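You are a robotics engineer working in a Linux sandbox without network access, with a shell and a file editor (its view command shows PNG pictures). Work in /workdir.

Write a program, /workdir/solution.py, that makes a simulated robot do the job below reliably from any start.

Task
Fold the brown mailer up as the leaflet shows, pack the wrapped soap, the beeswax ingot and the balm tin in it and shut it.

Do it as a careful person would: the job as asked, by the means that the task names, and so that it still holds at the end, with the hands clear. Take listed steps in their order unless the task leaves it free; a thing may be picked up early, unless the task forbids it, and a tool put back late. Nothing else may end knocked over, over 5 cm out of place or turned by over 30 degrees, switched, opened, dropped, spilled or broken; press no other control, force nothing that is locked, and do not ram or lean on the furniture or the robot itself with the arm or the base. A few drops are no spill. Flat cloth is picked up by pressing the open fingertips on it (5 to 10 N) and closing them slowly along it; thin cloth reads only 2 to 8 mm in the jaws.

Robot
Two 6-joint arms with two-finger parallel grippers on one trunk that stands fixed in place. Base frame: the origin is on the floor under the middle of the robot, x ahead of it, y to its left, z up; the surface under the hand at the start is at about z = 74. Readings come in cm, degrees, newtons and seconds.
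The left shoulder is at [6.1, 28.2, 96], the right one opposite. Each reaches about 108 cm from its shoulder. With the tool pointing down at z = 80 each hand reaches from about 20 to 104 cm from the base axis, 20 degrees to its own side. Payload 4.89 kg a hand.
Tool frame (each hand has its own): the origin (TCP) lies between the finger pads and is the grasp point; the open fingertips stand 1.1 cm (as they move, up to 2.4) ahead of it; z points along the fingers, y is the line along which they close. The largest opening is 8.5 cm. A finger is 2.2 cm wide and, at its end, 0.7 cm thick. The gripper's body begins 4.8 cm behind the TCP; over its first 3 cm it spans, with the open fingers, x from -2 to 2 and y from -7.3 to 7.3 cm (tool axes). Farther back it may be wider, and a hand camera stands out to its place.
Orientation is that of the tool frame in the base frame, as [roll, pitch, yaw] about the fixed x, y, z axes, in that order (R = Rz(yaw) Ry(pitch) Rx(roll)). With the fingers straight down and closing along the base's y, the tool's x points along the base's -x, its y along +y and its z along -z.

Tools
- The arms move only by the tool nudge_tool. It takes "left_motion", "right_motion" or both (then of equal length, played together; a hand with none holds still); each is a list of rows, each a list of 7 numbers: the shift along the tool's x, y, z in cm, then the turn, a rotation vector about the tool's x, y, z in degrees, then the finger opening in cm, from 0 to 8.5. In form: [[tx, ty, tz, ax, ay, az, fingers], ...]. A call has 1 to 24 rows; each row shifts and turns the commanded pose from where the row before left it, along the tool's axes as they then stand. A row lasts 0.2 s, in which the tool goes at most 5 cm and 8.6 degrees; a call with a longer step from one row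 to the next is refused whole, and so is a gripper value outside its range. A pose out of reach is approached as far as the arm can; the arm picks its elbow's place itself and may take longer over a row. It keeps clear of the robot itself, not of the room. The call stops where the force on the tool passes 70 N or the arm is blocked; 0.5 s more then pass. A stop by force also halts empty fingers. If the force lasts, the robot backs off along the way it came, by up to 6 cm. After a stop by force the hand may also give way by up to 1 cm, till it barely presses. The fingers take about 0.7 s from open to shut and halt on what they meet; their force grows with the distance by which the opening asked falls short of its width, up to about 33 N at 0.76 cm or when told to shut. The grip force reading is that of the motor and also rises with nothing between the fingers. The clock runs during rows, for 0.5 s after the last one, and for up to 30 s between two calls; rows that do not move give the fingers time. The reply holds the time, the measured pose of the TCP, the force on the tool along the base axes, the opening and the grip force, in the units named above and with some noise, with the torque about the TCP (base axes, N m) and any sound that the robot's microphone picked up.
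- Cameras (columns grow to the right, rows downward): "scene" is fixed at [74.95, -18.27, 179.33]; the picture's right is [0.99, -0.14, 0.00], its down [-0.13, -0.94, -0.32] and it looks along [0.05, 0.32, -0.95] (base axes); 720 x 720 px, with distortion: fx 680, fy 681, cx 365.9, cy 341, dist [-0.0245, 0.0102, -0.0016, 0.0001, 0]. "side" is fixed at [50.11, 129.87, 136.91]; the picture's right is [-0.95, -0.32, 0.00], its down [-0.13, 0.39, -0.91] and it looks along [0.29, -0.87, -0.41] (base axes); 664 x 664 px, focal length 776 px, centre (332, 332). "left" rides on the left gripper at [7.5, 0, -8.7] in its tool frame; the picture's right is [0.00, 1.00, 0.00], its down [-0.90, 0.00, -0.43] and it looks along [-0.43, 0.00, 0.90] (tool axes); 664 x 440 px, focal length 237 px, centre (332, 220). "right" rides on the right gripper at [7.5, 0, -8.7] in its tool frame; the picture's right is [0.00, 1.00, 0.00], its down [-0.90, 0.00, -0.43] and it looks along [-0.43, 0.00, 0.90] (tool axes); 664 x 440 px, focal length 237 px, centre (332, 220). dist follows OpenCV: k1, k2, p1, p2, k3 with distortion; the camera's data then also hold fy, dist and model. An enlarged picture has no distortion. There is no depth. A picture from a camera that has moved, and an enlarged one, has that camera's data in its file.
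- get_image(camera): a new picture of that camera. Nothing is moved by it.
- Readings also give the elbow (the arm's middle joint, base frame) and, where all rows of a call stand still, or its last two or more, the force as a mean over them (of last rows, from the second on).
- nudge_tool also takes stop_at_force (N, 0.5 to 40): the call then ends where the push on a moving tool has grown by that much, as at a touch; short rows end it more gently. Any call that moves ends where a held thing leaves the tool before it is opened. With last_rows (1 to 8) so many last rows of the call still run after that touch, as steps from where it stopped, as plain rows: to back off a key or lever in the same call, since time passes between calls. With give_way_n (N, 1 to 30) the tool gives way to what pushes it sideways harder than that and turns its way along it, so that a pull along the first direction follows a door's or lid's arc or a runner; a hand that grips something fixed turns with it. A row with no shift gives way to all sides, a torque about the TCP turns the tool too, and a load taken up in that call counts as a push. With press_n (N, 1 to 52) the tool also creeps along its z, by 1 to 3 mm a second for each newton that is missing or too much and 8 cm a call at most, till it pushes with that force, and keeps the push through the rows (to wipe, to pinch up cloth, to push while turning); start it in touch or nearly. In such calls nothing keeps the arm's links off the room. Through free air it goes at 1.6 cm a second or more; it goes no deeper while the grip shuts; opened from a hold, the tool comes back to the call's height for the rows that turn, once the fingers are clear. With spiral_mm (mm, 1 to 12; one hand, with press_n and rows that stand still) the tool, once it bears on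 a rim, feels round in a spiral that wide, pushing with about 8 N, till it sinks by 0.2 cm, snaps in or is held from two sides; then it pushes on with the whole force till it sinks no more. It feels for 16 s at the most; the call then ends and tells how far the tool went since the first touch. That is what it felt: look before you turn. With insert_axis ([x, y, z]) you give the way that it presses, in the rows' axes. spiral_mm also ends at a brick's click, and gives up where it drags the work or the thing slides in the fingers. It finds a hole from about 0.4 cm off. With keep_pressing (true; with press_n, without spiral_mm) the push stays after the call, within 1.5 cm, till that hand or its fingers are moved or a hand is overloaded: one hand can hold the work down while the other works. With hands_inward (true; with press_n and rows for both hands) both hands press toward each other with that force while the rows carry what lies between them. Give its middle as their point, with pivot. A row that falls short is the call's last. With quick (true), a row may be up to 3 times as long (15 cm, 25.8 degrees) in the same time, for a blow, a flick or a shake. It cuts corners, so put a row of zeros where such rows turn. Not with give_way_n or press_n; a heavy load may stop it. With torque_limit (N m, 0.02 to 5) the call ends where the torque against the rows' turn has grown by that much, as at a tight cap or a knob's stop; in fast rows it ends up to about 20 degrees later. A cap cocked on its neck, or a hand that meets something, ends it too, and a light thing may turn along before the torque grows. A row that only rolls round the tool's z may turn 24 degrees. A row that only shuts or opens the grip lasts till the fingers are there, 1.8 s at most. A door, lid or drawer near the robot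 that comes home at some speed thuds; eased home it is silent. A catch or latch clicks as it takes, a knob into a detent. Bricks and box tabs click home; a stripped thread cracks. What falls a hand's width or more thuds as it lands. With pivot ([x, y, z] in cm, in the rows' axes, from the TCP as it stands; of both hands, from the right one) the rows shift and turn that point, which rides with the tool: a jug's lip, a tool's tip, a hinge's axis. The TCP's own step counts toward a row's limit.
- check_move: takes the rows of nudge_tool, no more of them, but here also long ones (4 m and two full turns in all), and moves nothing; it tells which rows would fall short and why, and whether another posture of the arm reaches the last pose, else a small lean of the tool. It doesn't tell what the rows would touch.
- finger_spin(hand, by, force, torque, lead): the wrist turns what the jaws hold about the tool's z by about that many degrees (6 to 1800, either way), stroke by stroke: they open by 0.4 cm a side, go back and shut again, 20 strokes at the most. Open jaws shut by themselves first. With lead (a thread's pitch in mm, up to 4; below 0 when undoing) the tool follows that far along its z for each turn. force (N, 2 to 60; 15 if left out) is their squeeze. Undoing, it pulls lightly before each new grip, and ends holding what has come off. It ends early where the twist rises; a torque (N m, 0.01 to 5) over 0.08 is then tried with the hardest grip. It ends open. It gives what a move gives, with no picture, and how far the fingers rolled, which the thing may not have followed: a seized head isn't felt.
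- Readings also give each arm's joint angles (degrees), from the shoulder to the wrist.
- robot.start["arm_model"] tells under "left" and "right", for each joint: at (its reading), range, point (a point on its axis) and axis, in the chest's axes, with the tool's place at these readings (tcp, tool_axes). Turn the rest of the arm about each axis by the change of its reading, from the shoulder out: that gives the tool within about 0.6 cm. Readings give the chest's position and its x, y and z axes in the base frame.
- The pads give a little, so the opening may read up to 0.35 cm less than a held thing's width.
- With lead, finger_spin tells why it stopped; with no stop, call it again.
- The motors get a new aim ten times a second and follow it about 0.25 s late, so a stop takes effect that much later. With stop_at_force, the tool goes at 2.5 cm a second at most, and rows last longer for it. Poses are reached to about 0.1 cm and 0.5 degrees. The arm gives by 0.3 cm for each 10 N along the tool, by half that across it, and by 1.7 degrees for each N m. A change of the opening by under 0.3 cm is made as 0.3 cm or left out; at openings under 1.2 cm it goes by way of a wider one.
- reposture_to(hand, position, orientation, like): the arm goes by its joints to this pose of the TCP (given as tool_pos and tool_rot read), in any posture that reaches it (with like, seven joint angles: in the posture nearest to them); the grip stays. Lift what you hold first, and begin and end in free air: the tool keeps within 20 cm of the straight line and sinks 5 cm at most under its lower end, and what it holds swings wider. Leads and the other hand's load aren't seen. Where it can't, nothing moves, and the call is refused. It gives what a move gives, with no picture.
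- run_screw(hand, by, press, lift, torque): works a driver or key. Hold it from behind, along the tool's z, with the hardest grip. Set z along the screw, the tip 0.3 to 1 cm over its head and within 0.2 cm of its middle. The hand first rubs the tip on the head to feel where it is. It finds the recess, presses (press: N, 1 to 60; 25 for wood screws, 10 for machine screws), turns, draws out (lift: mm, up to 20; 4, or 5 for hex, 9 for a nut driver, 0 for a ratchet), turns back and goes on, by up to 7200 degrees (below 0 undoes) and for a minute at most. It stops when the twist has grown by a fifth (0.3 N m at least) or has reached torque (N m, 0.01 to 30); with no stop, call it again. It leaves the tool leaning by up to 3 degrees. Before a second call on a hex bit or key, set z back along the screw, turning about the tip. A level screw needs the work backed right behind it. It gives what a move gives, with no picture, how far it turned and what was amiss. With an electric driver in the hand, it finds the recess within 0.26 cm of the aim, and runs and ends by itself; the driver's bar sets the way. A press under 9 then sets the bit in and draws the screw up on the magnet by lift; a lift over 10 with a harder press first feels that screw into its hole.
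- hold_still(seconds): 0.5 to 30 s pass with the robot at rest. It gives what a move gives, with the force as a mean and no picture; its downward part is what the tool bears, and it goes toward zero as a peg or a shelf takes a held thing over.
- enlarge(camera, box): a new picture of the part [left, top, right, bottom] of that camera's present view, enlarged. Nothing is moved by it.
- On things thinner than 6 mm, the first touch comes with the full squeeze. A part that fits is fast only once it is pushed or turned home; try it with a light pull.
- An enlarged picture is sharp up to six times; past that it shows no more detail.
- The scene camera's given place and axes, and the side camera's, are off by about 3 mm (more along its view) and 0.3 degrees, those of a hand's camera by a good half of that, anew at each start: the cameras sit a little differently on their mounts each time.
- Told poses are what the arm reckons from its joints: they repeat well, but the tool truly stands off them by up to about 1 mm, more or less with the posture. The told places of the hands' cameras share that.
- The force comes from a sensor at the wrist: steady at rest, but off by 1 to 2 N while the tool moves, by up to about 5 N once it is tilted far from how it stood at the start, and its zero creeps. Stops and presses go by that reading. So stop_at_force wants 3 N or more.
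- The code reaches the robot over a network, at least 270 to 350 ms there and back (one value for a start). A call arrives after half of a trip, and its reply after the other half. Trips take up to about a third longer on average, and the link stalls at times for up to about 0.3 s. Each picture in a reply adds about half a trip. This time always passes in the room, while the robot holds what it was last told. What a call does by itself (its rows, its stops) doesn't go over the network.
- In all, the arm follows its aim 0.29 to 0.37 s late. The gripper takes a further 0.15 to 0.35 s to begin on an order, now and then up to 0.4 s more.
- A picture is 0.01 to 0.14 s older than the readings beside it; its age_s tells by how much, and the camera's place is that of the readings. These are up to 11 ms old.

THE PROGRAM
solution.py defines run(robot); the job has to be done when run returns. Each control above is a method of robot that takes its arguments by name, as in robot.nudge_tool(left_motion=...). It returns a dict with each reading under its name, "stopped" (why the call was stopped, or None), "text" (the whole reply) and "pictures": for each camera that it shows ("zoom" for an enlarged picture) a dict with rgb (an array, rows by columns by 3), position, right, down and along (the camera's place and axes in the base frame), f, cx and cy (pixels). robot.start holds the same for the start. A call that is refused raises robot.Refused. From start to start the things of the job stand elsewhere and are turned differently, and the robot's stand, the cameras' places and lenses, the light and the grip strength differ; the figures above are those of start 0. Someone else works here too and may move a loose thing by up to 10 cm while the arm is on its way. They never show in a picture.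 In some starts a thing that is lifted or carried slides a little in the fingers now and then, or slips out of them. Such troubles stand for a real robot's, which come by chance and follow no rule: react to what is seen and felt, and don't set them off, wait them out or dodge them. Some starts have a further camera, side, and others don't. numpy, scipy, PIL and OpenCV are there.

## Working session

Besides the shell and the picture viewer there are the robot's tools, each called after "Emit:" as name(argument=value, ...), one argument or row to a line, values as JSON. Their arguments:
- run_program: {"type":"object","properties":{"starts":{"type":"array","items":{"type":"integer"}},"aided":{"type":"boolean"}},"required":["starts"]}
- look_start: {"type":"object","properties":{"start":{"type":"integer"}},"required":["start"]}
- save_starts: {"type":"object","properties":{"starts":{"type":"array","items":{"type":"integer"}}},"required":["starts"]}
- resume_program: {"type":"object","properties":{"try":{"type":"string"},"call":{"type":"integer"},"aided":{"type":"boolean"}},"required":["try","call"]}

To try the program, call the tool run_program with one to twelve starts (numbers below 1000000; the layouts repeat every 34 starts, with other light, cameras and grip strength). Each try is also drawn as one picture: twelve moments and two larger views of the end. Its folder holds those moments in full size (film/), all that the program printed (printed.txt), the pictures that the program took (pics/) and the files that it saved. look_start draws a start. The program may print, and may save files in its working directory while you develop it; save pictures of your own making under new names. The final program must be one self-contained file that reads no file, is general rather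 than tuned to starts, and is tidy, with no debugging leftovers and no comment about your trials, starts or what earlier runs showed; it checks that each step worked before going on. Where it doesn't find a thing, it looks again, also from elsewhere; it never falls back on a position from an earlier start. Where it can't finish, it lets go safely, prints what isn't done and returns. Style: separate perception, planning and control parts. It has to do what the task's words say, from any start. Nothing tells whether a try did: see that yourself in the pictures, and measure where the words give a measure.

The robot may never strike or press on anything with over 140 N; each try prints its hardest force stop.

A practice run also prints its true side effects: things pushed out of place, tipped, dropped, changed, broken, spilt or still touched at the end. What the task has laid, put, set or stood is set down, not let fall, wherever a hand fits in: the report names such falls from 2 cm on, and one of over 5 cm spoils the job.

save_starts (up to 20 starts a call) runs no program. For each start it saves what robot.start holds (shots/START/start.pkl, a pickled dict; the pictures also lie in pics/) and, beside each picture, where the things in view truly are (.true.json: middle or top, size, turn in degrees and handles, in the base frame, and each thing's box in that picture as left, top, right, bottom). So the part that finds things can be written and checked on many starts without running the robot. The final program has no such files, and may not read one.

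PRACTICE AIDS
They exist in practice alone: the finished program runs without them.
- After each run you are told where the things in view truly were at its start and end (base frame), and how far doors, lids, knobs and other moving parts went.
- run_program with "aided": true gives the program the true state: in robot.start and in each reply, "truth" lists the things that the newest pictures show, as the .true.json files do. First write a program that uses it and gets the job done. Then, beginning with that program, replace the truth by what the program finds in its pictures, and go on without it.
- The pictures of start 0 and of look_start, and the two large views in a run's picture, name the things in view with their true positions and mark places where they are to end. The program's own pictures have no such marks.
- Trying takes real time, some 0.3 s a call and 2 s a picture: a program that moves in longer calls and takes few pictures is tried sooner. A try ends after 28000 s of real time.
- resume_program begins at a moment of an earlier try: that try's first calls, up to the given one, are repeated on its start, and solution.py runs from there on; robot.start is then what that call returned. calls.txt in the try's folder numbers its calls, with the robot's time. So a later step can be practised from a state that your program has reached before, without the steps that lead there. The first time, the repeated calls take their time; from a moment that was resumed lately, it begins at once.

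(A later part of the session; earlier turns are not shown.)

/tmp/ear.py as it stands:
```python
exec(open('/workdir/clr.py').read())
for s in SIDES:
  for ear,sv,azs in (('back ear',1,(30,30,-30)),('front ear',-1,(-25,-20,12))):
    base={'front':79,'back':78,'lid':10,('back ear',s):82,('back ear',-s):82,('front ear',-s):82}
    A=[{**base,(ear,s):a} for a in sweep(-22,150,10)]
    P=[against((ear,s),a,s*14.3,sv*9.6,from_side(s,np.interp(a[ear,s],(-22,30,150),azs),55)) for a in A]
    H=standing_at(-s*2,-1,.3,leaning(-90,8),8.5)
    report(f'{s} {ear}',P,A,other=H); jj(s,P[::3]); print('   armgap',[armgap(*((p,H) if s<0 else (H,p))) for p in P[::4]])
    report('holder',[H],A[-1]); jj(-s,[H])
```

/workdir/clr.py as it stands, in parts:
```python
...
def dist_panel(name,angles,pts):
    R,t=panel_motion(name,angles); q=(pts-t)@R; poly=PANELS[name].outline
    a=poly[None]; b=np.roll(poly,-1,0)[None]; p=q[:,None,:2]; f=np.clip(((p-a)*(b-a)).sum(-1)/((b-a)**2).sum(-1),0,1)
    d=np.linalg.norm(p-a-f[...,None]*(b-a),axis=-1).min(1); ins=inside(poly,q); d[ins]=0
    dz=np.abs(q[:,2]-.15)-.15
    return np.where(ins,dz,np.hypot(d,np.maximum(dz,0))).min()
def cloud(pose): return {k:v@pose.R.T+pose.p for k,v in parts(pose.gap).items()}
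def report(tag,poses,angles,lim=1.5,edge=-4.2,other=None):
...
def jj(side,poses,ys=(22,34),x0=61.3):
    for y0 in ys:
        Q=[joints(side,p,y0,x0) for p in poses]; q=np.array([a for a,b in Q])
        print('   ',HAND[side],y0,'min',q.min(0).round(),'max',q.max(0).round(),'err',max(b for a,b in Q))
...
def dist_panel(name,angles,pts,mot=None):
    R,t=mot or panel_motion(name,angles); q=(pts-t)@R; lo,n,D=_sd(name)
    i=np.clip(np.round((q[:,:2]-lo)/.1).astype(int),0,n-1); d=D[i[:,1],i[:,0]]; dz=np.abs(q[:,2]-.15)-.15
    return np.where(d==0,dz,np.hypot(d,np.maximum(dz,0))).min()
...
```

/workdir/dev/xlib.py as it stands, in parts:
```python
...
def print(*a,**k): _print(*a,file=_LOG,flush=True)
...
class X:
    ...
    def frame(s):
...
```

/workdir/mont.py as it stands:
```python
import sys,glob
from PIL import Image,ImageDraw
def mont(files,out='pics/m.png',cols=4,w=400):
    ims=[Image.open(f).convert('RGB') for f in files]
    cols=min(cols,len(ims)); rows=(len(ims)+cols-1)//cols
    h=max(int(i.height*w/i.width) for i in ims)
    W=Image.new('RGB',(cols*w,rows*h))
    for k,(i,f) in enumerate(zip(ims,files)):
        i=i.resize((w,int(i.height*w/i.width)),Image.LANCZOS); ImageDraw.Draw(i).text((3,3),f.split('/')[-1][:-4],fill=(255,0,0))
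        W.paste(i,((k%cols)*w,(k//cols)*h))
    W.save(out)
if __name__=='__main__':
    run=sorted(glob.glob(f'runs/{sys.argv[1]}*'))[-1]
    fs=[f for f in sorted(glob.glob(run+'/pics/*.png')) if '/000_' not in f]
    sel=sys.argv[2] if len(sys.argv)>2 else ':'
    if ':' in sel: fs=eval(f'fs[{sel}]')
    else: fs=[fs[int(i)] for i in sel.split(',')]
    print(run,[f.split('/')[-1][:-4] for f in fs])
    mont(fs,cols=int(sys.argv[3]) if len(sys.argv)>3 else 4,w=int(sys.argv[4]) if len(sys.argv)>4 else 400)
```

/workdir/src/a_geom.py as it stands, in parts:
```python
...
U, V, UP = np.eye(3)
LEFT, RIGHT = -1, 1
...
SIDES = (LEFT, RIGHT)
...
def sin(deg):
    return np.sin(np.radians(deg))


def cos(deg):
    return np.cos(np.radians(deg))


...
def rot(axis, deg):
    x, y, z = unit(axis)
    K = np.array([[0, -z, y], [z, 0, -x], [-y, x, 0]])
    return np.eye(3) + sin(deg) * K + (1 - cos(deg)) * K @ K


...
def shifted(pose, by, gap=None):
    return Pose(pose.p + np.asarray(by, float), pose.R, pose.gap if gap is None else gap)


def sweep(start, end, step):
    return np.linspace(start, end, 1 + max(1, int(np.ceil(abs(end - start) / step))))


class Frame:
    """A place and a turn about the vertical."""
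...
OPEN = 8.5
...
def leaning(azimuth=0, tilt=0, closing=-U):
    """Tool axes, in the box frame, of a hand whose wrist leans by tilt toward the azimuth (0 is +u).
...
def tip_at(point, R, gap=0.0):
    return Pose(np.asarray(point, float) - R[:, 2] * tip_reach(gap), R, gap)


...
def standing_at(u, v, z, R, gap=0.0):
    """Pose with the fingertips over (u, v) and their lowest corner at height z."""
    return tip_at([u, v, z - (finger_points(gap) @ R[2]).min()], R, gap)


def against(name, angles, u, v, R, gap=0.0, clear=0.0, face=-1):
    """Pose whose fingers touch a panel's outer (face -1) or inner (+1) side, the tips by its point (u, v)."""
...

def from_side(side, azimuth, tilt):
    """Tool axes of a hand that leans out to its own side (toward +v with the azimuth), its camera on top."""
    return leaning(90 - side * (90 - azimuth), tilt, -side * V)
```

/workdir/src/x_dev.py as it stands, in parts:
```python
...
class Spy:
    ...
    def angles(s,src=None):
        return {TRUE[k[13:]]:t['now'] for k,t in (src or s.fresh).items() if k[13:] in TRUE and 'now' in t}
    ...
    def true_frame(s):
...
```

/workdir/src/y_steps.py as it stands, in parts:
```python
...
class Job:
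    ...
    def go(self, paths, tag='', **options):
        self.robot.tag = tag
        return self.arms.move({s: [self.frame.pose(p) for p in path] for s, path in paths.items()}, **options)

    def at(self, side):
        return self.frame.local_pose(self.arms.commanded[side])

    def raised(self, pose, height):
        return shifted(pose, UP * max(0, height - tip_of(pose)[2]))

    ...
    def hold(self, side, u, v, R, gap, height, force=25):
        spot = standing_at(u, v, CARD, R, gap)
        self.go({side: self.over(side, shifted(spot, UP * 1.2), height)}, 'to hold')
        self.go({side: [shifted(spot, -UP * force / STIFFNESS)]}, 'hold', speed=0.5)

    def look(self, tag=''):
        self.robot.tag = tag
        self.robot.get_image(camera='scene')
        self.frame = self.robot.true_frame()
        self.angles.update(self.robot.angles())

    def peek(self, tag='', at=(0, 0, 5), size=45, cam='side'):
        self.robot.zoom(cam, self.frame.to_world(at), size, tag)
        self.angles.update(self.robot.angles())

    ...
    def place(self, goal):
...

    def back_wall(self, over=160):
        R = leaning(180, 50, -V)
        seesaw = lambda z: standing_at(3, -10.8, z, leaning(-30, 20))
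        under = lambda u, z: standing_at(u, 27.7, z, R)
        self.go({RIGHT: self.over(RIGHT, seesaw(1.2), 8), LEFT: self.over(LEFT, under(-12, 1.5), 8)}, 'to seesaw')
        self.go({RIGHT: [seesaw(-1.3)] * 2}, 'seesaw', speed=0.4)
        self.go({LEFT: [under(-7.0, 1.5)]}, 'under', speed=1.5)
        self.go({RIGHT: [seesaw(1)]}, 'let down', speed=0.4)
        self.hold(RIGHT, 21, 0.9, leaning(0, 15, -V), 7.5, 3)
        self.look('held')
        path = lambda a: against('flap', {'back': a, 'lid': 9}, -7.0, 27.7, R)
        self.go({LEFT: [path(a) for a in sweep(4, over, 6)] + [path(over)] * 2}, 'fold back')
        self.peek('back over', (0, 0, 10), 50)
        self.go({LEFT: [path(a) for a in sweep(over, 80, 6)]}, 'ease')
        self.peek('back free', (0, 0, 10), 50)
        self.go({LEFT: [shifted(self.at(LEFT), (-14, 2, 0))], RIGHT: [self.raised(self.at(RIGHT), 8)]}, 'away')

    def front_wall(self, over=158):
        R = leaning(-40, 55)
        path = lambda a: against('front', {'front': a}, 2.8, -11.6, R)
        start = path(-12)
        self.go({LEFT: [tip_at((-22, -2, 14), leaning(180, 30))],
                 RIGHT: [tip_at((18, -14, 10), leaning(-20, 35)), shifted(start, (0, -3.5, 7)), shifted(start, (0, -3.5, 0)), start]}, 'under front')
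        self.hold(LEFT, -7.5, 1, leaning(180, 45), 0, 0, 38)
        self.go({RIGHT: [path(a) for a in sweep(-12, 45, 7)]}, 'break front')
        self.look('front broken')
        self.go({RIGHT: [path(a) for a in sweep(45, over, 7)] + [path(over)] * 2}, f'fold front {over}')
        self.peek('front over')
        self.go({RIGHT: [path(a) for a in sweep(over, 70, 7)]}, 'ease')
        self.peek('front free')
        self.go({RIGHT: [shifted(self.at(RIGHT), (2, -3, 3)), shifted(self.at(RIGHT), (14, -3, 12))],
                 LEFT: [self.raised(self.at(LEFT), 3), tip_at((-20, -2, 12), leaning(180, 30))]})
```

```bash
cd /workdir && sed -i 's/return leaning(90 - side \* (90 - azimuth), tilt, -side \* V)/return leaning(90 - side * (90 - azimuth), tilt, side * V)/' src/a_geom.py && sed -i 's/H=standing_at(-s\*2,-1,/H=standing_at(-s*2,0,/' /tmp/ear.py && python3 /tmp/ear.py
```

```text
-1 back ear pad-Lback ear -0.1@1; link-Lback ear 0.1@0; cam-Lwing 0.7@9; link-Lwing 1.4@17; hand-other 2.6@18
    left 22 min [-25.  35.  65.  74.  36.  43.] max [-20.  56. 125. 175.  59.  85.] err 0.0
    left 34 min [-36.  35.  56.  66.  35.  36.] max [-28.  60. 121. 150.  65.  63.] err 0.0
   armgap [np.float64(17.6), np.float64(19.7), np.float64(19.1), np.float64(15.6), np.float64(11.7)]
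holder pad-floor 0.0@0; pad-table 0.3@0; link-Rfront ear 1.2@0
    right 22 min [ 41.  58.  63. 127.  95.  40.] max [ 41.  58.  63. 127.  95.  40.] err 0.0
    right 34 min [ 46.  75.  27. 108.  96.  46.] max [ 46.  75.  27. 108.  96.  46.] err 0.0
-1 front ear pad-Lfront ear -0.1@1; link-Lfront ear 0.1@0; link-Lback ear 1.1@18; link-front 1.4@18; hand-other 1.6@17
    left 22 min [-40.  27. 110. 106.  38.  47.] max [-22.  34. 141. 147.  47.  50.] err 0.0
    left 34 min [-52.  27. 103.  95.  43.  33.] max [-33.  36. 131. 125.  55.  37.] err 0.0
   armgap [np.float64(20.1), np.float64(19.8), np.float64(18.2), np.float64(15.3), np.float64(12.4)]
holder pad-floor 0.0@0; pad-table 0.3@0; link-Rfront ear 1.2@0
    right 22 min [ 41.  58.  63. 127.  95.  40.] max [ 41.  58.  63. 127.  95.  40.] err 0.0
    right 34 min [ 46.  75.  27. 108.  96.  46.] max [ 46.  75.  27. 108.  96.  46.] err 0.0
1 back ear pad-Rback ear -0.1@0; link-Rback ear 0.1@0; cam-Rwing 0.6@9; link-Rwing 1.4@17; hand-other 2.6@18
    right 22 min [13. 52. 58. 98. 35. 80.] max [ 26.  62.  96. 201.  63. 140.] err 0.0
    right 34 min [ 21.  60.  41. 100.  35.  93.] max [ 35.  72.  80. 193.  70. 147.] err 0.0
   armgap [np.float64(22.0), np.float64(21.2), np.float64(19.1), np.float64(15.6), np.float64(11.7)]
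holder pad-floor 0.0@0; pad-table 0.3@0; link-Lfront ear 1.2@0
    left 22 min [  5.  33. 116. 157.  91.   5.] max [  5.  33. 116. 157.  91.   5.] err 0.0
    left 34 min [ -8.  31. 121. 159.  89.  -8.] max [ -8.  31. 121. 159.  89.  -8.] err 0.0
1 front ear pad-Rfront ear -0.1@0; link-Rfront ear 0.1@0; link-Rback ear 1.0@18; link-front 1.4@18; hand-other 1.6@17
    right 22 min [ 18.  49.  95. 158.  36. 113.] max [ 24.  50. 121. 217.  57. 138.] err 0.0
    right 34 min [ 29.  54.  78. 161.  39. 127.] max [ 35.  59. 105. 210.  66. 147.] err 0.0
   armgap [np.float64(20.1), np.float64(19.8), np.float64(18.1), np.float64(15.3), np.float64(12.4)]
holder pad-floor 0.0@0; pad-table 0.3@0; link-Lfront ear 1.2@0
    left 22 min [  5.  33. 116. 157.  91.   5.] max [  5.  33. 116. 157.  91.   5.] err 0.0
    left 34 min [ -8.  31. 121. 159.  89.  -8.] max [ -8.  31. 121. 159.  89.  -8.] err 0.0
```

```bash
cd /workdir && python3 - <<'E'
s=open('src/a_geom.py').read()
i=s.index('def from_side')
s=s[:i]+'''def from_side(side, azimuth, tilt, closing=-U):
    """Tool axes of a hand that leans out to its own side, and toward +v by the azimuth."""
    return leaning(90 - side * (90 - azimuth), tilt, closing)
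'''
open('src/a_geom.py','w').write(s)
E
sed -i "s/(30,30,-30)/(40,25,-20)/; s/(-25,-20,12)/(-35,-25,12)/; s/(-22,30,150),azs),55/(-22,30,150),azs),52/" /tmp/ear.py; python3 /tmp/ear.py | grep -v 'holder\|left 22 min \[  5\|left 34 min \[ -8\|right 22 min \[ 41\|right 34 min \[ 46'
```

```text
-1 back ear pad-Lback ear -0.1@11; cam-Lfront ear 0.3@18; link-Lback ear 0.5@0; link-Lwing 0.8@8; conn-Lwing 0.9@18; body-Lwing 1.1@11; hand-other 2.7@17
    left 22 min [-24.  35.  58.  70.  38. -37.] max [-17.  59. 120. 154.  64. -14.] err 0.0
    left 34 min [-34.  35.  50.  63.  40. -52.] max [-25.  63. 115. 133.  70. -20.] err 0.0
   armgap [np.float64(15.2), np.float64(20.5), np.float64(18.7), np.float64(15.0), np.float64(11.9)]
-1 front ear pad-Lfront ear -0.1@11; link-Lfront ear 0.5@0; hand-other 1.7@18
    left 22 min [-40.  27. 111. 109.  38. -57.] max [-21.  33. 148. 170.  49. -28.] err 0.0
    left 34 min [-54.  25. 104.  98.  42. -77.] max [-32.  35. 139. 142.  56. -39.] err 0.0
   armgap [np.float64(19.6), np.float64(19.3), np.float64(17.6), np.float64(14.6), np.float64(12.1)]
1 back ear pad-Rback ear -0.1@11; cam-Rfront ear 0.3@18; link-Rback ear 0.5@0; link-Rwing 0.7@8; conn-Rwing 0.9@18; body-Rwing 1.1@11; hand-other 2.7@17
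    right 22 min [14. 51. 43. 82. 38. 16.] max [ 24.  68.  94. 189.  55.  28.] err 0.0
    right 34 min [22. 59. 14. 75. 38. 26.] max [ 33.  83.  78. 183.  62.  40.] err 0.0
   armgap [np.float64(21.6), np.float64(20.8), np.float64(18.7), np.float64(15.0), np.float64(11.9)]
1 front ear pad-Rfront ear -0.1@11; link-Rfront ear 0.4@0; hand-other 1.7@18
    right 22 min [ 20.  47.  94. 156.  39.  23.] max [ 28.  49. 121. 219.  69.  35.] err 0.0
    right 34 min [ 30.  52.  78. 158.  42.  32.] max [ 40.  58. 105. 209.  78.  48.] err 0.0
   armgap [np.float64(19.4), np.float64(19.3), np.float64(17.6), np.float64(14.6), np.float64(12.1)]
```

```bash
cd /workdir && cat >> src/y_steps.py <<'E'

    def hold_floor(self, side, u, v, force=35, height=12):
        self.hold(side, u, v, leaning(-90, 8), OPEN, height, force)

    def ear(self, s, ear, over=150):
        way, azimuths = (-1, (-35, -25, 12)) if ear == 'front ear' else (1, (40, 25, -20))
        path = lambda a: against((ear, s), {**self.angles, (ear, s): a}, s * 14.3, way * 9.6,
                                 from_side(s, np.interp(a, (-22, 30, 150), azimuths), 52))
        first = self.angles.get((ear, s), 0) - 14
        start = path(first)
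        self.go({s: [shifted(start, (s * 7, way * 1, 3)), shifted(start, (s * 3, way * 0.5, 0.5)), start]}, f'to {ear}')
        self.go({s: [path(a) for a in sweep(first, over, 10)] + [path(over)] * 2}, 'fold ear')
        self.peek('ear over', (s * 8, 0, 4), 30)
        self.go({s: [path(a) for a in sweep(over, 65, 12)] + [shifted(path(65), (s * 8, 0, 3))]}, 'ease')
        self.peek('ear free', (s * 8, 0, 4), 30)

    def ears(self, s):
        self.go({s: [self.raised(self.at(s), 10), tip_at((s * 24, -9, 10), from_side(s, -20, 40))]}, 'out')
        self.hold_floor(-s, -s * 2, 0)
        self.look('held')
        self.ear(s, 'front ear')
        self.ear(s, 'back ear')
        self.go({-s: [self.raised(self.at(-s), 12)]}, 'lift')
E
cat > src/e11.py <<'E'
def main(j):
    r=j.robot; j.angles.update({'front':80,'back':78,'lid':17}); j.look('resume')
    j.ears(LEFT)
    j.ears(RIGHT)
    j.go({LEFT:[tip_at((-24,-6,14),leaning())]})
    j.look('end')
    j.peek('end')
E
./mk e11
```

```text
(no output)
```

Emit:
resume_program(
  try="015_start33",
  call=34,
  aided=true,
)

```text
start 33: the program ran to its end; ended at 148 s after 35 calls; force stops 0; side effects: none; picture: runs/016_start33/film.png
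truly, at the start (base frame, cm): brown mailer middle [73.3, 28.8, 74.1], turned -97.0 degrees; wrapped soap middle [89.6, -13.8, 75.8], turned -15.0 degrees; brown mailer inside top [73.7, 28.8, 74.3], turned -97.0 degrees; beeswax ingot middle [87.5, -21.7, 75.7], turned -15.0 degrees; balm tin middle [85.5, -29.7, 75.7], turned -15.0 degrees; brown mailer front wall middle [63.6, 30.0, 74.1], turned to 0.0 degrees (shut 90.0, open 0.0); brown mailer right front ear middle [62.2, 17.2, 74.1], turned to -0.0 degrees (shut 90.0, open 0.0); brown mailer right outer wall middle [71.7, 15.2, 74.1], turned to 0.0 degrees (shut 90.0, open 0.0); brown mailer right wall top middle [71.3, 11.5, 74.1], turned to 0.0 degrees (shut 90.0, open 0.0); brown mailer back wall middle [83.0, 27.7, 74.1], turned to -0.0 degrees (shut 90.0, open 0.0); brown mailer right inner wall middle [70.8, 7.8, 74.1], turned to 0.0 degrees (shut 90.0, open 0.0); brown mailer left front ear middle [65.2, 42.8, 74.1], turned to -0.0 degrees (shut 90.0, open 0.0); brown mailer right back ear middle [81.4, 14.9, 74.1], turned to 0.0 degrees (shut 90.0, open 0.0); brown mailer left outer wall middle [74.9, 42.5, 74.1], turned to 0.0 degrees (shut 90.0, open 0.0); brown mailer left wall top middle [75.3, 46.2, 74.1], turned to 0.0 degrees (shut 90.0, open 0.0); brown mailer left back ear middle [84.4, 40.5, 74.1], turned to 0.0 degrees (shut 90.0, open 0.0)
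truly, at the end (base frame, cm): brown mailer middle [61.8, 21.4, 74.1], turned -87.0 degrees; wrapped soap middle [89.6, -13.8, 75.8], turned -15.0 degrees; brown mailer inside top [62.2, 21.4, 74.3], turned -87.0 degrees; beeswax ingot middle [87.5, -21.7, 75.7], turned -15.0 degrees; balm tin middle [85.5, -29.7, 75.7], turned -15.0 degrees; brown mailer right inner wall middle [62.8, 0.3, 74.2], turned to 0.2 degrees (shut 90.0, open 0.0); brown mailer right wall top middle [62.6, 3.9, 74.2], turned to -0.3 degrees (shut 90.0, open 0.0); brown mailer right back ear middle [67.2, 10.9, 78.2], turned to 75.3 degrees (shut 90.0, open 0.0); brown mailer right outer wall middle [62.4, 7.7, 74.2], turned to 0.0 degrees (shut 90.0, open 0.0); brown mailer right lid wing middle [69.9, 10.7, 87.0], turned to 44.6 degrees (shut 90.0, open 0.0); brown mailer right front ear middle [57.3, 10.8, 78.3], turned to 83.0 degrees (shut 90.0, open 0.0); brown mailer left inner wall middle [60.8, 42.5, 74.4], turned to 0.9 degrees (shut 90.0, open 0.0); brown mailer left front ear middle [56.3, 31.7, 78.2], turned to 78.5 degrees (shut 90.0, open 0.0); brown mailer left wall top middle [60.9, 38.9, 74.2], turned to 1.0 degrees (shut 90.0, open 0.0); brown mailer left lid wing middle [68.6, 32.5, 87.0], turned to 52.5 degrees (shut 90.0, open 0.0); brown mailer left outer wall middle [61.1, 35.1, 74.2], turned to 0.5 degrees (shut 90.0, open 0.0)
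truly, parts that move: brown mailer front wall turns from 90 (shut) to 0 (open) degrees: 0 at the start, -1 to 147.3 on the way, 68.2 at the end; brown mailer right front ear turns from 90 (shut) to 0 (open) degrees: -0 at the start, -27.9 to 150.6 on the way, 83 at the end; brown mailer right outer wall turns from 90 (shut) to 0 (open) degrees: 0 at the start, 0 to 0.7 on the way, 0 at the end; brown mailer right wall top turns from 90 (shut) to 0 (open) degrees: 0 at the start, -0.3 to 0 on the way, -0.3 at the end; brown mailer back wall turns from 90 (shut) to 0 (open) degrees: -0 at the start, -0 to 82.3 on the way, 69.9 at the end; brown mailer right inner wall turns from 90 (shut) to 0 (open) degrees: 0 at the start, 0 to 0.3 on the way, 0.2 at the end; brown mailer left front ear turns from 90 (shut) to 0 (open) degrees: -0 at the start, -27.9 to 143.7 on the way, 78.5 at the end; brown mailer right back ear turns from 90 (shut) to 0 (open) degrees: 0 at the start, -1.2 to 139.5 on the way, 75.3 at the end
```

```bash
cd /workdir && ./lg 016 +1 230 | grep -v '^left_\|^right_\|^chest'; python3 mont.py 016_start33 -12: 4 480
```

```text
/workdir/runs/016_start33
[1] resume LOOK scene ([61.2, 22.0, 74.1], -87.0, 0) Lwing=1.4 Lfear=-11.0 Lbear=-1.2 Rfear=-11.0 lid=17.1
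[2] out t=80.0 | l [-24.07 -8.96 10.02] F[0.9 0.9 0.3] g0.0 p-45
[3] to hold t=83.1 | r [2.02 0.02 1.65] F[-0.2 -0.5 -0.1] g8.51 p40
[4] hold t=85.2 | r [2.01 0.04 0.31] F[ 4.8 -5.9 25.9] g8.57 p40
[5] held LOOK scene ([61.2, 22.0, 74.1], -87.0, 0) front=79.9 back=77.6 Rfear=-11.0 Rbear=-1.2 lid=17.1 Lfear=-11.0 Lbear=-1.2
[6] to front ear t=87.8 | l [-13.4 -9.96 2.78] F[1.1 0.9 0.2] g0.0 p-40 | r [1.98 0.04 0.31] F[ 3.3 -6.1 26.4] g8.57 p40
[7] fold ear t=93.0 | l [-6.93 -3.9 3.88] F[-0.8 1. 0. ] g0.0 p-22 | r [1.97 0.05 0.31] F[ 3.3 -4.6 25.6] g8.57 p40
[8] LOOK side ([61.3, 22.0, 74.1], -87.0, 0) Lfear=143.7 front=73.5 back=77.6 Lbear=-1.2 Rbear=-1.2 Rfear=-11.0 Lwing=1.3
[9] ear over LOOK side ([61.3, 22.0, 74.1], -87.0, 0) Lfear=143.7 front=73.5 back=77.6 Lbear=-1.2 Rbear=-1.2 Rfear=-11.0 Lwing=1.3
[10] ease t=97.0 | l [-20.76 -3.97 7.32] F[0.7 0.5 0.2] g0.0 p-41 | r [1.96 0.06 0.31] F[ 2.9 -3.9 26.3] g8.57 p40
[11] ear free LOOK side ([61.3, 22.0, 74.1], -87.0, 0) back=77.6 front=67.7 Lfear=78.7 Rbear=-1.2 Rfear=-11.0 lid=17.1
[12] to back ear t=100.6 | l [-13.87 9.52 2.81] F[-1.6 0.3 -1.4] g0.0 p-19 | r [1.97 0.07 0.31] F[ 0.7 -3.8 25.6] g8.57 p40
[13] fold ear t=105.5 | l [-6.91 4.2 4.09] F[-2.5 0.1 1.3] g0.0 p-22 | r [2.04 0.16 0.29] F[ 2.4 -0.3 24.5] g8.65 p40
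[14] ear over LOOK side ([61.4, 21.8, 74.1], -87.0, 0) Lbear=146.6 Lwing=100.4 back=82.3 front=67.7 Lfear=78.6 Ltop=1.0 Router=0.7 lid=15.9 Rbear=-1.2 Rfear=-11.0
[15] ease t=109.1 | l [-20.79 3.42 6.93] F[ 0.3 -0.4 -0.1] g0.0 p-32 | r [2. 0.16 0.28] F[ 3.1 -0.1 25.5] g8.65 p40
[16] ear free LOOK side ([61.4, 21.8, 74.1], -87.0, 0) back=75.7 front=67.7 Linner=1.0 Ltop=1.0 Router=0.7 Lbear=78.6 Lwing=50.6 Rbear=-1.1 Lfear=78.6 Rfear=-11.0
[17] lift t=111.1 | r [ 2.08 0.03 12.11] F[-0.4 -0.1 0. ] g8.51 p40
[18] out t=113.5 | r [24.02 -9.12 10.03] F[0.8 1. 0.3] g0.0 p12
[19] to hold t=116.9 | l [-2.1 0.13 1.66] F[-0. 1. 1.1] g8.51 p5
[20] hold t=119.0 | l [-2.08 0.16 0.37] F[-1.8 -7.3 36. ] g8.57 p5
[21] held LOOK scene ([61.6, 21.2, 74.1], -88.0, 0) front=67.7 back=75.1 Lfear=78.6 Lbear=78.5 lid=16.0 Ltop=1.0 Rfear=-11.0 Lwing=52.5
[22] to front ear t=121.6 | l [-2.86 -0.2 0.37] F[-0.6 -7.1 36.6] g8.57 p5 | r [ 13.2 -10.76 1.95] F[1. 1. 1.1] g0.0 p27
[23] fold ear t=127.6 | l [-2.85 -0.18 0.36] F[-1.4 -6.8 36. ] g8.57 p5 | r [ 6.79 -4.89 4.29] F[0.7 2.4 1.5] g0.0 p21
[24] ear over LOOK side ([61.6, 21.2, 74.1], -88.0, 0) Rfear=150.2 front=69.0 back=75.1 Lfear=78.6 Lbear=78.5 Rbear=-1.1 lid=16.0 Ltop=1.0
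[25] ease t=131.2 | l [-2.84 -0.16 0.36] F[-1.4 -6.3 35.7] g8.57 p5 | r [20.79 -4.44 7.38] F[0.9 1.1 1. ] g0.0 p10
[26] ear free LOOK side ([61.6, 21.2, 74.1], -88.0, 0) front=68.2 back=75.1 Lfear=78.6 Lbear=78.5 Rfear=83.1 lid=16.0 Ltop=1.0 Lwing=52.5
[27] to back ear t=134.8 | l [-2.85 -0.17 0.38] F[-0.3 -6.3 35.7] g8.57 p5 | r [13.9 9.53 2.55] F[-0.7 0.4 -0.1] g0.0 p14
[28] fold ear t=139.7 | l [-2.93 0.07 0.39] F[-0.9 -0.3 32.5] g8.65 p5 | r [6.83 4.34 4.02] F[1.4 0.5 1.5] g0.0 p22
[29] ear over LOOK side ([61.8, 21.4, 74.1], -87.0, 0) Rbear=139.5 front=68.2 Rfear=83.0 back=73.1 Rwing=44.7 Lfear=78.5 Lbear=78.5 Louter=0.8 lid=14.1
[30] ease t=143.3 | l [-2.94 0.07 0.39] F[-2.6 -0.9 32.8] g8.65 p5 | r [20.77 3.92 7.16] F[-0.4 1.7 0.2] g0.0 p8
[31] ear free LOOK side ([61.8, 21.4, 74.1], -87.0, 0) front=68.2 back=69.9 Lfear=78.5 Lbear=78.5 Louter=0.8 Rbear=75.3 Rwing=44.6 Rfear=83.0 Ltop=1.0
[32] lift t=145.3 | l [-2.86 -0.26 11.94] F[0.1 0.8 0.4] g8.51 p5
[33] t=147.3 | l [-24.02 -5.87 14.04] F[-0.1 0.5 -0.3] g0.0 p-20
[34] end LOOK scene ([61.8, 21.4, 74.1], -87.0, 0) Rbear=75.3 Rwing=44.6 Rfear=83.0 Linner=0.9 Lfear=78.5 Ltop=1.0 Lwing=52.5
[35] end LOOK side ([61.8, 21.4, 74.1], -87.0, 0) Rbear=75.3 Rwing=44.6 Rfear=83.0 Linner=0.9 Lfear=78.5 Ltop=1.0 Lwing=52.5
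runs/016_start33 ['058_side', '059_zoom', '061_zoom', '065_zoom', '068_zoom', '074_scene', '078_zoom', '080_zoom', '084_zoom', '087_zoom', '090_scene', '091_zoom']
```

View /workdir/pics/m.png

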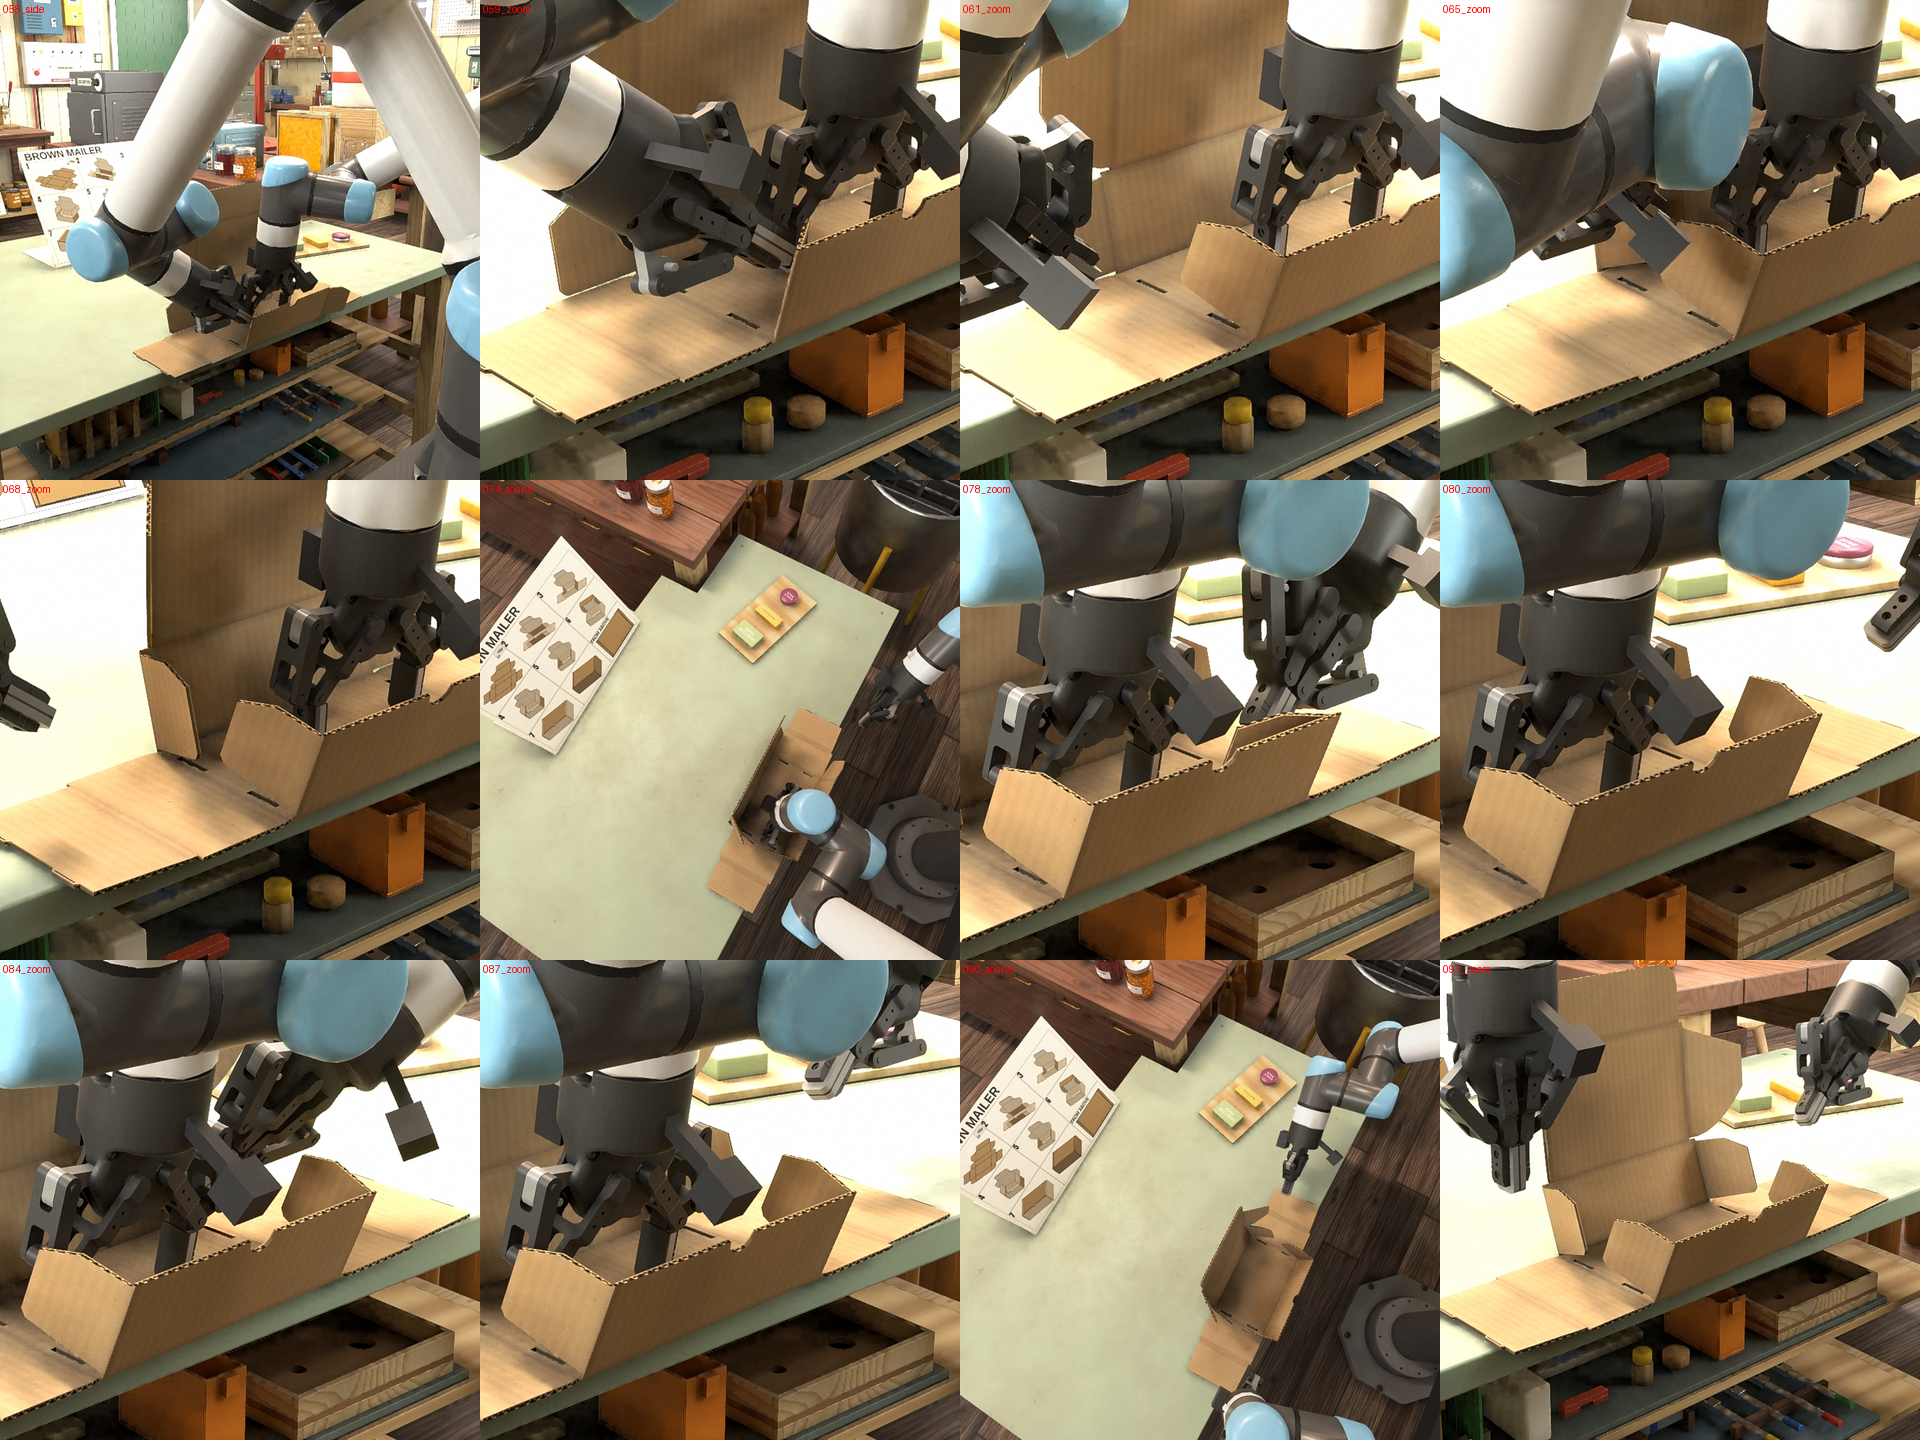

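```bash
cd /workdir && cat > /tmp/ear2.py <<'E'
exec(open('/workdir/clr.py').read())
s=RIGHT; ear='back ear'
names=['front','back','lid',('wing',s),('front ear',s),('outer',s),('inner',s),'floor']
def R_of(az,tilt,roll): return leaning(az,tilt,-np.array([cos(az),sin(az),0]))@rot(UP,roll)
for a in (-15,20,55,90,120,148):
    res=[]
    for az in range(-60,61,10):
      for tilt in (45,55,62,70,76):
        for roll in (-90,-60,-30,0,30,60,90):
            R=R_of(az,tilt,roll); sc=9
            for lid,back in ((17,80),(0,72)):
                A={'front':75,'back':back,'lid':lid,('front ear',s):80,(ear,s):a}
                try: p=against((ear,s),A,s*14.3,9.6,R)
                except ValueError: sc=-9; break
                C=cloud(p); rest=np.vstack([v for k,v in C.items() if k!='pad']); al=np.vstack([rest,C['pad']])
                sc=min(sc,dist_panel(('wing',s),A,al)-1.2,dist_panel((ear,s),A,rest)+1.2,dist_panel(('front ear',s),A,al),al[:,2].min()-.3)
            res.append((round(float(sc),1),az,tilt,roll))
    res.sort(reverse=True); print('  ',a,res[:10])
print(R_of(0,60,90)[:,0])
E
time python3 /tmp/ear2.py
```

```text
   -15 [(1.3, 60, 55, -30), (1.3, 50, 55, -30), (1.2, 60, 62, 30), (1.2, 60, 55, 30), (1.2, 50, 62, 30), (1.2, 50, 55, 30), (1.2, 40, 62, 30), (1.2, 40, 55, 30), (1.2, 40, 55, -30), (1.2, 30, 62, 90)]
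   20 [(2.0, 40, 62, -30), (2.0, 30, 62, -30), (2.0, 10, 62, 30), (2.0, 0, 62, 30), (1.9, 30, 62, 60), (1.9, 20, 62, 90), (1.9, 20, 62, -30), (1.9, 10, 62, 90), (1.9, 10, 62, -30), (1.9, 10, 55, 60)]
   55 [(2.5, -20, 62, 30), (2.4, 0, 62, -30), (2.4, -10, 62, -30), (2.4, -20, 55, 60), (2.4, -30, 62, 30), (2.3, -10, 62, 60), (2.3, -20, 62, 60), (2.3, -20, 62, -30), (2.3, -30, 62, 60), (2.2, 10, 62, -30)]
   90 [(2.6, -10, 62, -30), (2.5, -20, 62, 0), (2.4, -20, 62, -30), (2.4, -20, 55, -30), (2.3, -30, 55, 0), (2.2, -30, 62, 0), (2.1, 0, 62, -30), (2.1, -20, 62, 90), (2.0, -20, 55, 0), (2.0, -30, 62, 30)]
   120 [(1.6, -20, 62, 0), (1.5, -20, 62, -30), (1.4, -20, 55, 0), (1.2, -30, 55, -30), (1.2, -30, 45, 0), (1.0, -10, 70, 90), (1.0, -10, 70, 0), (1.0, -10, 62, -30), (1.0, -30, 55, 0), (1.0, -40, 45, -30)]
   148 [(1.3, -30, 55, 0), (1.1, -50, 45, -90), (1.0, -30, 62, 0), (1.0, -30, 62, -30), (0.9, -20, 62, 0), (0.9, -40, 45, 0), (0.8, -20, 70, 0), (0.8, -40, 55, -60), (0.7, -20, 70, -30), (0.7, -30, 70, 0)]
[-0.5 -0.   0.9]
real	0m4.807s
user	0m4.833s
sys	0m0.076s
```

```bash
cd /workdir && python3 - <<'E'
s=open('src/a_geom.py').read()
i=s.index('def from_side')
s=s[:i]+'''def from_side(side, azimuth, tilt):
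    """Tool axes of a hand that leans out to its own side, and toward +v by the azimuth; its camera is in front."""
    return leaning(90 - side * (90 - azimuth), tilt, -np.array([cos(azimuth), side * sin(azimuth), 0]))
'''
open('src/a_geom.py','w').write(s)
s=open('src/y_steps.py').read()
s=s.replace("""(-1, (-35, -25, 12)) if ear == 'front ear' else (1, (40, 25, -20))""","""(-1, (-35, -22, -10, 12)) if ear == 'front ear' else (1, (38, 8, -18, -28))""")
s=s.replace("np.interp(a, (-22, 30, 150), azimuths), 52)","np.interp(a, (-15, 25, 70, 150), azimuths), 59)")
open('src/y_steps.py','w').write(s)
E
cat > /tmp/ear.py <<'E'
exec(open('/workdir/clr.py').read())
for s in SIDES:
  for ear,sv,azs in (('back ear',1,(38, 8, -18, -28)),('front ear',-1,(-35, -22, -10, 12))):
    base={'front':75,'back':78,'lid':17,('front ear',s):82,('back ear',-s):82,('front ear',-s):82}
    A=[{**base,(ear,s):a} for a in sweep(-22,150,10)]
    P=[against((ear,s),a,s*14.3,sv*9.6,from_side(s,np.interp(a[ear,s],(-15,25,70,150),azs),59)) for a in A]
    H=standing_at(-s*2,0,.3,leaning(-90,8),8.5)
    report(f'{s} {ear}',P,A,other=H,lim=2.5); jj(s,P[::3])
E
python3 /tmp/ear.py
```

```text
-1 back ear pad-Lback ear -0.0@11; link-Lback ear 0.5@0; cam-front 1.3@18; cam-Lfront ear 1.4@18; link-Lfront ear 1.4@16; pad-back 1.8@18; body-Lfront ear 1.9@18; link-table 1.9@0; pad-table 2.1@0; pad-Louter 2.3@3; hand-other 2.7@17
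    left 22 min [-30.  36.  53.  62.  31. -71.] max [-18.  63. 125. 172.  61.   8.] err 0.0
    left 34 min [-40.  36.  43.  54.  32. -76.] max [-26.  67. 120. 144.  68. -15.] err 0.0
-1 front ear pad-Lfront ear -0.1@7; link-Lfront ear 0.3@0; hand-other 1.6@18; pad-front 1.8@18; pad-Louter 2.3@3; link-front 2.3@18
    left 22 min [-44.  29. 109. 101.  32. -54.] max [-23.  36. 149. 167.  45. -16.] err 0.0
    left 34 min [-56.  28. 101.  90.  37. -63.] max [-34.  38. 138. 135.  53. -37.] err 0.0
1 back ear pad-Rback ear -0.0@11; link-Rback ear 0.5@0; cam-front 1.3@18; cam-Rfront ear 1.4@18; link-Rfront ear 1.4@17; pad-back 1.8@18; body-Rfront ear 1.9@18; link-table 1.9@0; pad-table 2.1@0; pad-Router 2.3@3; hand-other 2.7@17
    right 22 min [ 12.  54.  42.  77.  32. -42.] max [ 25.  70. 100. 206.  59.  69.] err 0.0
    right 34 min [ 20.  61.  16.  73.  31. -31.] max [ 34.  83.  85. 198.  66.  75.] err 0.0
1 front ear pad-Rfront ear -0.1@7; link-Rfront ear 0.3@0; hand-other 1.6@18; pad-front 1.8@18; pad-Router 2.3@3; link-front 2.3@18
    right 22 min [ 18.  51.  95. 161.  32.  16.] max [ 27.  54. 121. 231.  67.  75.] err 0.0
    right 34 min [ 29.  56.  79. 166.  35.  31.] max [ 39.  61. 105. 221.  77.  82.] err 0.0
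```

```bash
cd /workdir && python3 - <<'E'
s=open('src/y_steps.py').read()
s=s.replace("def back_wall(self, over=160)","def back_wall(self, overs=(122, 129, 135))")
s=s.replace("self.hold(RIGHT, 21, 0.9, leaning(0, 15, -V), 7.5, 3)","self.hold(RIGHT, 20, 1.3, leaning(0, 15, -V), OPEN, 3, 40)")
s=s.replace("""        self.go({LEFT: [path(a) for a in sweep(4, over, 6)] + [path(over)] * 2}, 'fold back')
        self.peek('back over', (0, 0, 10), 50)
""","""        self.go({LEFT: [path(a) for a in sweep(4, 60, 6)]}, 'break back')
        self.look('back broken')
        a = 60
        for over in overs:
            self.go({LEFT: [path(a) for a in sweep(a, over, 6)] + [path(over)] * 2}, 'fold back')
            self.peek('back over', (0, 0, 10), 50)
            a = over
""")
s=s.replace("sweep(over, 80, 6)]}, 'ease')","sweep(over, 68, 6)]}, 'ease')")
s=s.replace("def front_wall(self, over=158)","def front_wall(self, over=143)")
s=s.replace("leaning(180, 45), 0, 0, 38)","leaning(180, 45), 0, 0, 28)")
s=s.replace("""        path = lambda a: against((ear, s), {**self.angles, (ear, s): a}""","""        walls = {'front': 79, 'back': 78}
        path = lambda a: against((ear, s), {**walls, (ear, s): a}""")
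open('src/y_steps.py','w').write(s)
E
cat > src/e9.py <<'E'
def main(j):
    r=j.robot; j.frame=r.true_frame()
    for k in range(3):
        j.place(Frame(60.7,22,74,-90))
        j.look('placed')
        if abs(j.frame.origin[0]-60.7)<.6 and abs(j.frame.yaw+90)<2.5: break
    else: return
    j.back_wall()
    j.look('back done')
    j.front_wall()
    j.look('front done')
    j.ears(LEFT)
    j.ears(RIGHT)
    j.go({LEFT:[tip_at((-24,-6,14),leaning())]})
    j.look('end')
    j.peek('end')
E
./mk e9
```

```text
(no output)
```

Emit:
run_program(
  starts=[33],
  aided=true,
)

```text
start 33: the program ran to its end; ended at 53 s after 26 calls; force stops 0; side effects: none; picture: runs/017_start33/film.png
truly, at the start (base frame, cm): brown mailer middle [73.3, 28.8, 74.1], turned -97.0 degrees; wrapped soap middle [89.6, -13.8, 75.8], turned -15.0 degrees; brown mailer inside top [73.7, 28.8, 74.3], turned -97.0 degrees; beeswax ingot middle [87.5, -21.7, 75.7], turned -15.0 degrees; balm tin middle [85.5, -29.7, 75.7], turned -15.0 degrees; brown mailer front wall middle [63.6, 30.0, 74.1], turned to 0.0 degrees (shut 90.0, open 0.0); brown mailer right front ear middle [62.2, 17.2, 74.1], turned to -0.0 degrees (shut 90.0, open 0.0); brown mailer right outer wall middle [71.7, 15.2, 74.1], turned to 0.0 degrees (shut 90.0, open 0.0); brown mailer right wall top middle [71.3, 11.5, 74.1], turned to 0.0 degrees (shut 90.0, open 0.0); brown mailer back wall middle [83.0, 27.7, 74.1], turned to -0.0 degrees (shut 90.0, open 0.0); brown mailer right inner wall middle [70.8, 7.8, 74.1], turned to 0.0 degrees (shut 90.0, open 0.0); brown mailer left front ear middle [65.2, 42.8, 74.1], turned to -0.0 degrees (shut 90.0, open 0.0); brown mailer right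 back ear middle [81.4, 14.9, 74.1], turned to 0.0 degrees (shut 90.0, open 0.0); brown mailer left outer wall middle [74.9, 42.5, 74.1], turned to 0.0 degrees (shut 90.0, open 0.0); brown mailer left wall top middle [75.3, 46.2, 74.1], turned to 0.0 degrees (shut 90.0, open 0.0); brown mailer left back ear middle [84.4, 40.5, 74.1], turned to 0.0 degrees (shut 90.0, open 0.0)
truly, at the end (base frame, cm): brown mailer middle [59.0, 22.1, 74.1], turned -86.0 degrees; wrapped soap middle [89.6, -13.8, 75.8], turned -15.0 degrees; brown mailer inside top [59.4, 22.1, 74.3], turned -86.0 degrees; beeswax ingot middle [87.5, -21.7, 75.7], turned -15.0 degrees; balm tin middle [85.5, -29.7, 75.7], turned -15.0 degrees; brown mailer right inner wall middle [60.4, 1.0, 74.2], turned to 0.9 degrees (shut 90.0, open 0.0); brown mailer right wall top middle [60.1, 4.7, 74.2], turned to -0.9 degrees (shut 90.0, open 0.0); brown mailer right outer wall middle [59.9, 8.4, 74.2], turned to 0.1 degrees (shut 90.0, open 0.0); brown mailer right back ear middle [67.7, 9.8, 77.1], turned to -1.3 degrees (shut 90.0, open 0.0); brown mailer left lid wing middle [70.0, 34.6, 86.1], turned to 1.1 degrees (shut 90.0, open 0.0); brown mailer right lid wing middle [71.6, 11.2, 86.1], turned to 0.0 degrees (shut 90.0, open 0.0); brown mailer right front ear middle [50.2, 8.6, 74.1], turned to -0.3 degrees (shut 90.0, open 0.0); brown mailer tuck flap middle [74.6, 23.1, 94.5], turned to 0.0 degrees (shut 90.0, open 0.0); brown mailer left back ear middle [65.9, 35.5, 77.1], turned to -0.0 degrees (shut 90.0, open 0.0); brown mailer back wall middle [66.8, 22.6, 77.3], turned to 65.3 degrees (shut 90.0, open 0.0); brown mailer lid middle [70.8, 22.9, 86.0], turned to 0.5 degrees (shut 90.0,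 open 0.0)
truly, parts that move: brown mailer front wall turns from 90 (shut) to 0 (open) degrees: 0 at the start, -2.1 to 0 on the way, -1.5 at the end; brown mailer right front ear turns from 90 (shut) to 0 (open) degrees: -0 at the start, -0.3 to -0 on the way, -0.3 at the end; brown mailer right outer wall turns from 90 (shut) to 0 (open) degrees: 0 at the start, 0 to 11 on the way, 0.1 at the end; brown mailer right wall top turns from 90 (shut) to 0 (open) degrees: 0 at the start, -1 to 2.3 on the way, -0.9 at the end; brown mailer back wall turns from 90 (shut) to 0 (open) degrees: -0 at the start, -0.9 to 119.3 on the way, 65.3 at the end; brown mailer right inner wall turns from 90 (shut) to 0 (open) degrees: 0 at the start, 0 to 1.7 on the way, 0.9 at the end; brown mailer left front ear turns from 90 (shut) to 0 (open) degrees: -0 at the start, -0 to -0 on the way, 0 at the end; brown mailer right back ear turns from 90 (shut) to 0 (open) degrees: 0 at the start, -1.3 to 1 on the way, -1.3 at the end
FAIL the arm was stopped: stopped in row 4 (right hand): the held thing left the tool; the commanded pose is now the measured one
```

```bash
cd /workdir && ./lg 017 +11 200 | grep 'LOOK\|fold\|FAIL\|stop'
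```

```text
[13] held LOOK scene ([60.9, 21.8, 75.6], -91.0, 6) Rinner=1.6 Rtop=1.8 Router=2.2 Rbear=0.8 lid=2.9 back=3.3
[15] back broken LOOK scene ([58.8, 21.8, 77.5], -84.0, 16) Rinner=1.6 Rtop=2.3 Lwing=0.7 Router=10.8 Rbear=1.0 lid=12.9 back=35.9
[16] fold back t=41.5 | l [-7.02 -5.86 17.66] F[-0.2 0.5 0.1] g0.0 p-26 | r [19.95 1.53 0.34] F[-0.2 -8.1 33. ] g8.68 p22
[17] back over LOOK side ([59.1, 22.2, 74.4], -86.0, 6) Rinner=1.1 Rtop=-1.0 Rbear=-1.3 Lwing=1.1 lid=7.4 back=119.3
[18] fold back t=43.9 | l [-7.01 -7.81 16.07] F[-0.1 1.3 0.2] g0.0 p-27 | r [19.94 1.53 0.34] F[ 0. -8. 32.6] g8.68 p22
[19] back over LOOK side ([59.1, 22.2, 74.4], -86.0, 6) Rinner=1.0 Rtop=-1.0 Rbear=-1.3 Lwing=1.1 lid=7.2
[20] fold back t=46.1 | l [-7.01 -9.4 14.47] F[1. 0.6 0.4] g0.0 p-28 | r [19.95 1.53 0.34] F[-0.3 -7.9 32.5] g8.68 p22
[21] back over LOOK side ([59.1, 22.2, 74.4], -86.0, 6) Rinner=1.0 Rtop=-1.0 Rbear=-1.3 Lwing=1.1 lid=7.1 front=-1.5
[23] back free LOOK side ([59.1, 22.2, 74.4], -86.0, 6) Rinner=1.0 Rtop=-1.0 Lwing=1.1 Rbear=-1.3 lid=1.3 back=71.7
[24] away t=52.0 stopped in row 4 (right hand): the held thing left the tool; the commanded pose is now the measured one | l [-18.43 15.28 20.31] F[0.6 0.6 0.1] g0.0 p-29 | r [20.08 1.55 6.36] F[ 0.2 
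FAIL the arm was stopped: stopped in row 4 (right hand): the held thing left the tool; the commanded pose is now the measured one clock: 52.0
stopped in row 4 (right hand): the held thing left the tool; the commanded pose is now the measured one
[25] LOOK scene ([59.0, 22.1, 74.1], -86.0, 0) Rinner=0.9 Rtop=-0.9 Rbear=-1.3 Lwing=1.1 back=65.3
[26] LOOK side ([59.0, 22.1, 74.1], -86.0, 0) Rinner=0.9 Rtop=-0.9 Rbear=-1.3 Lwing=1.1 back=65.3
```

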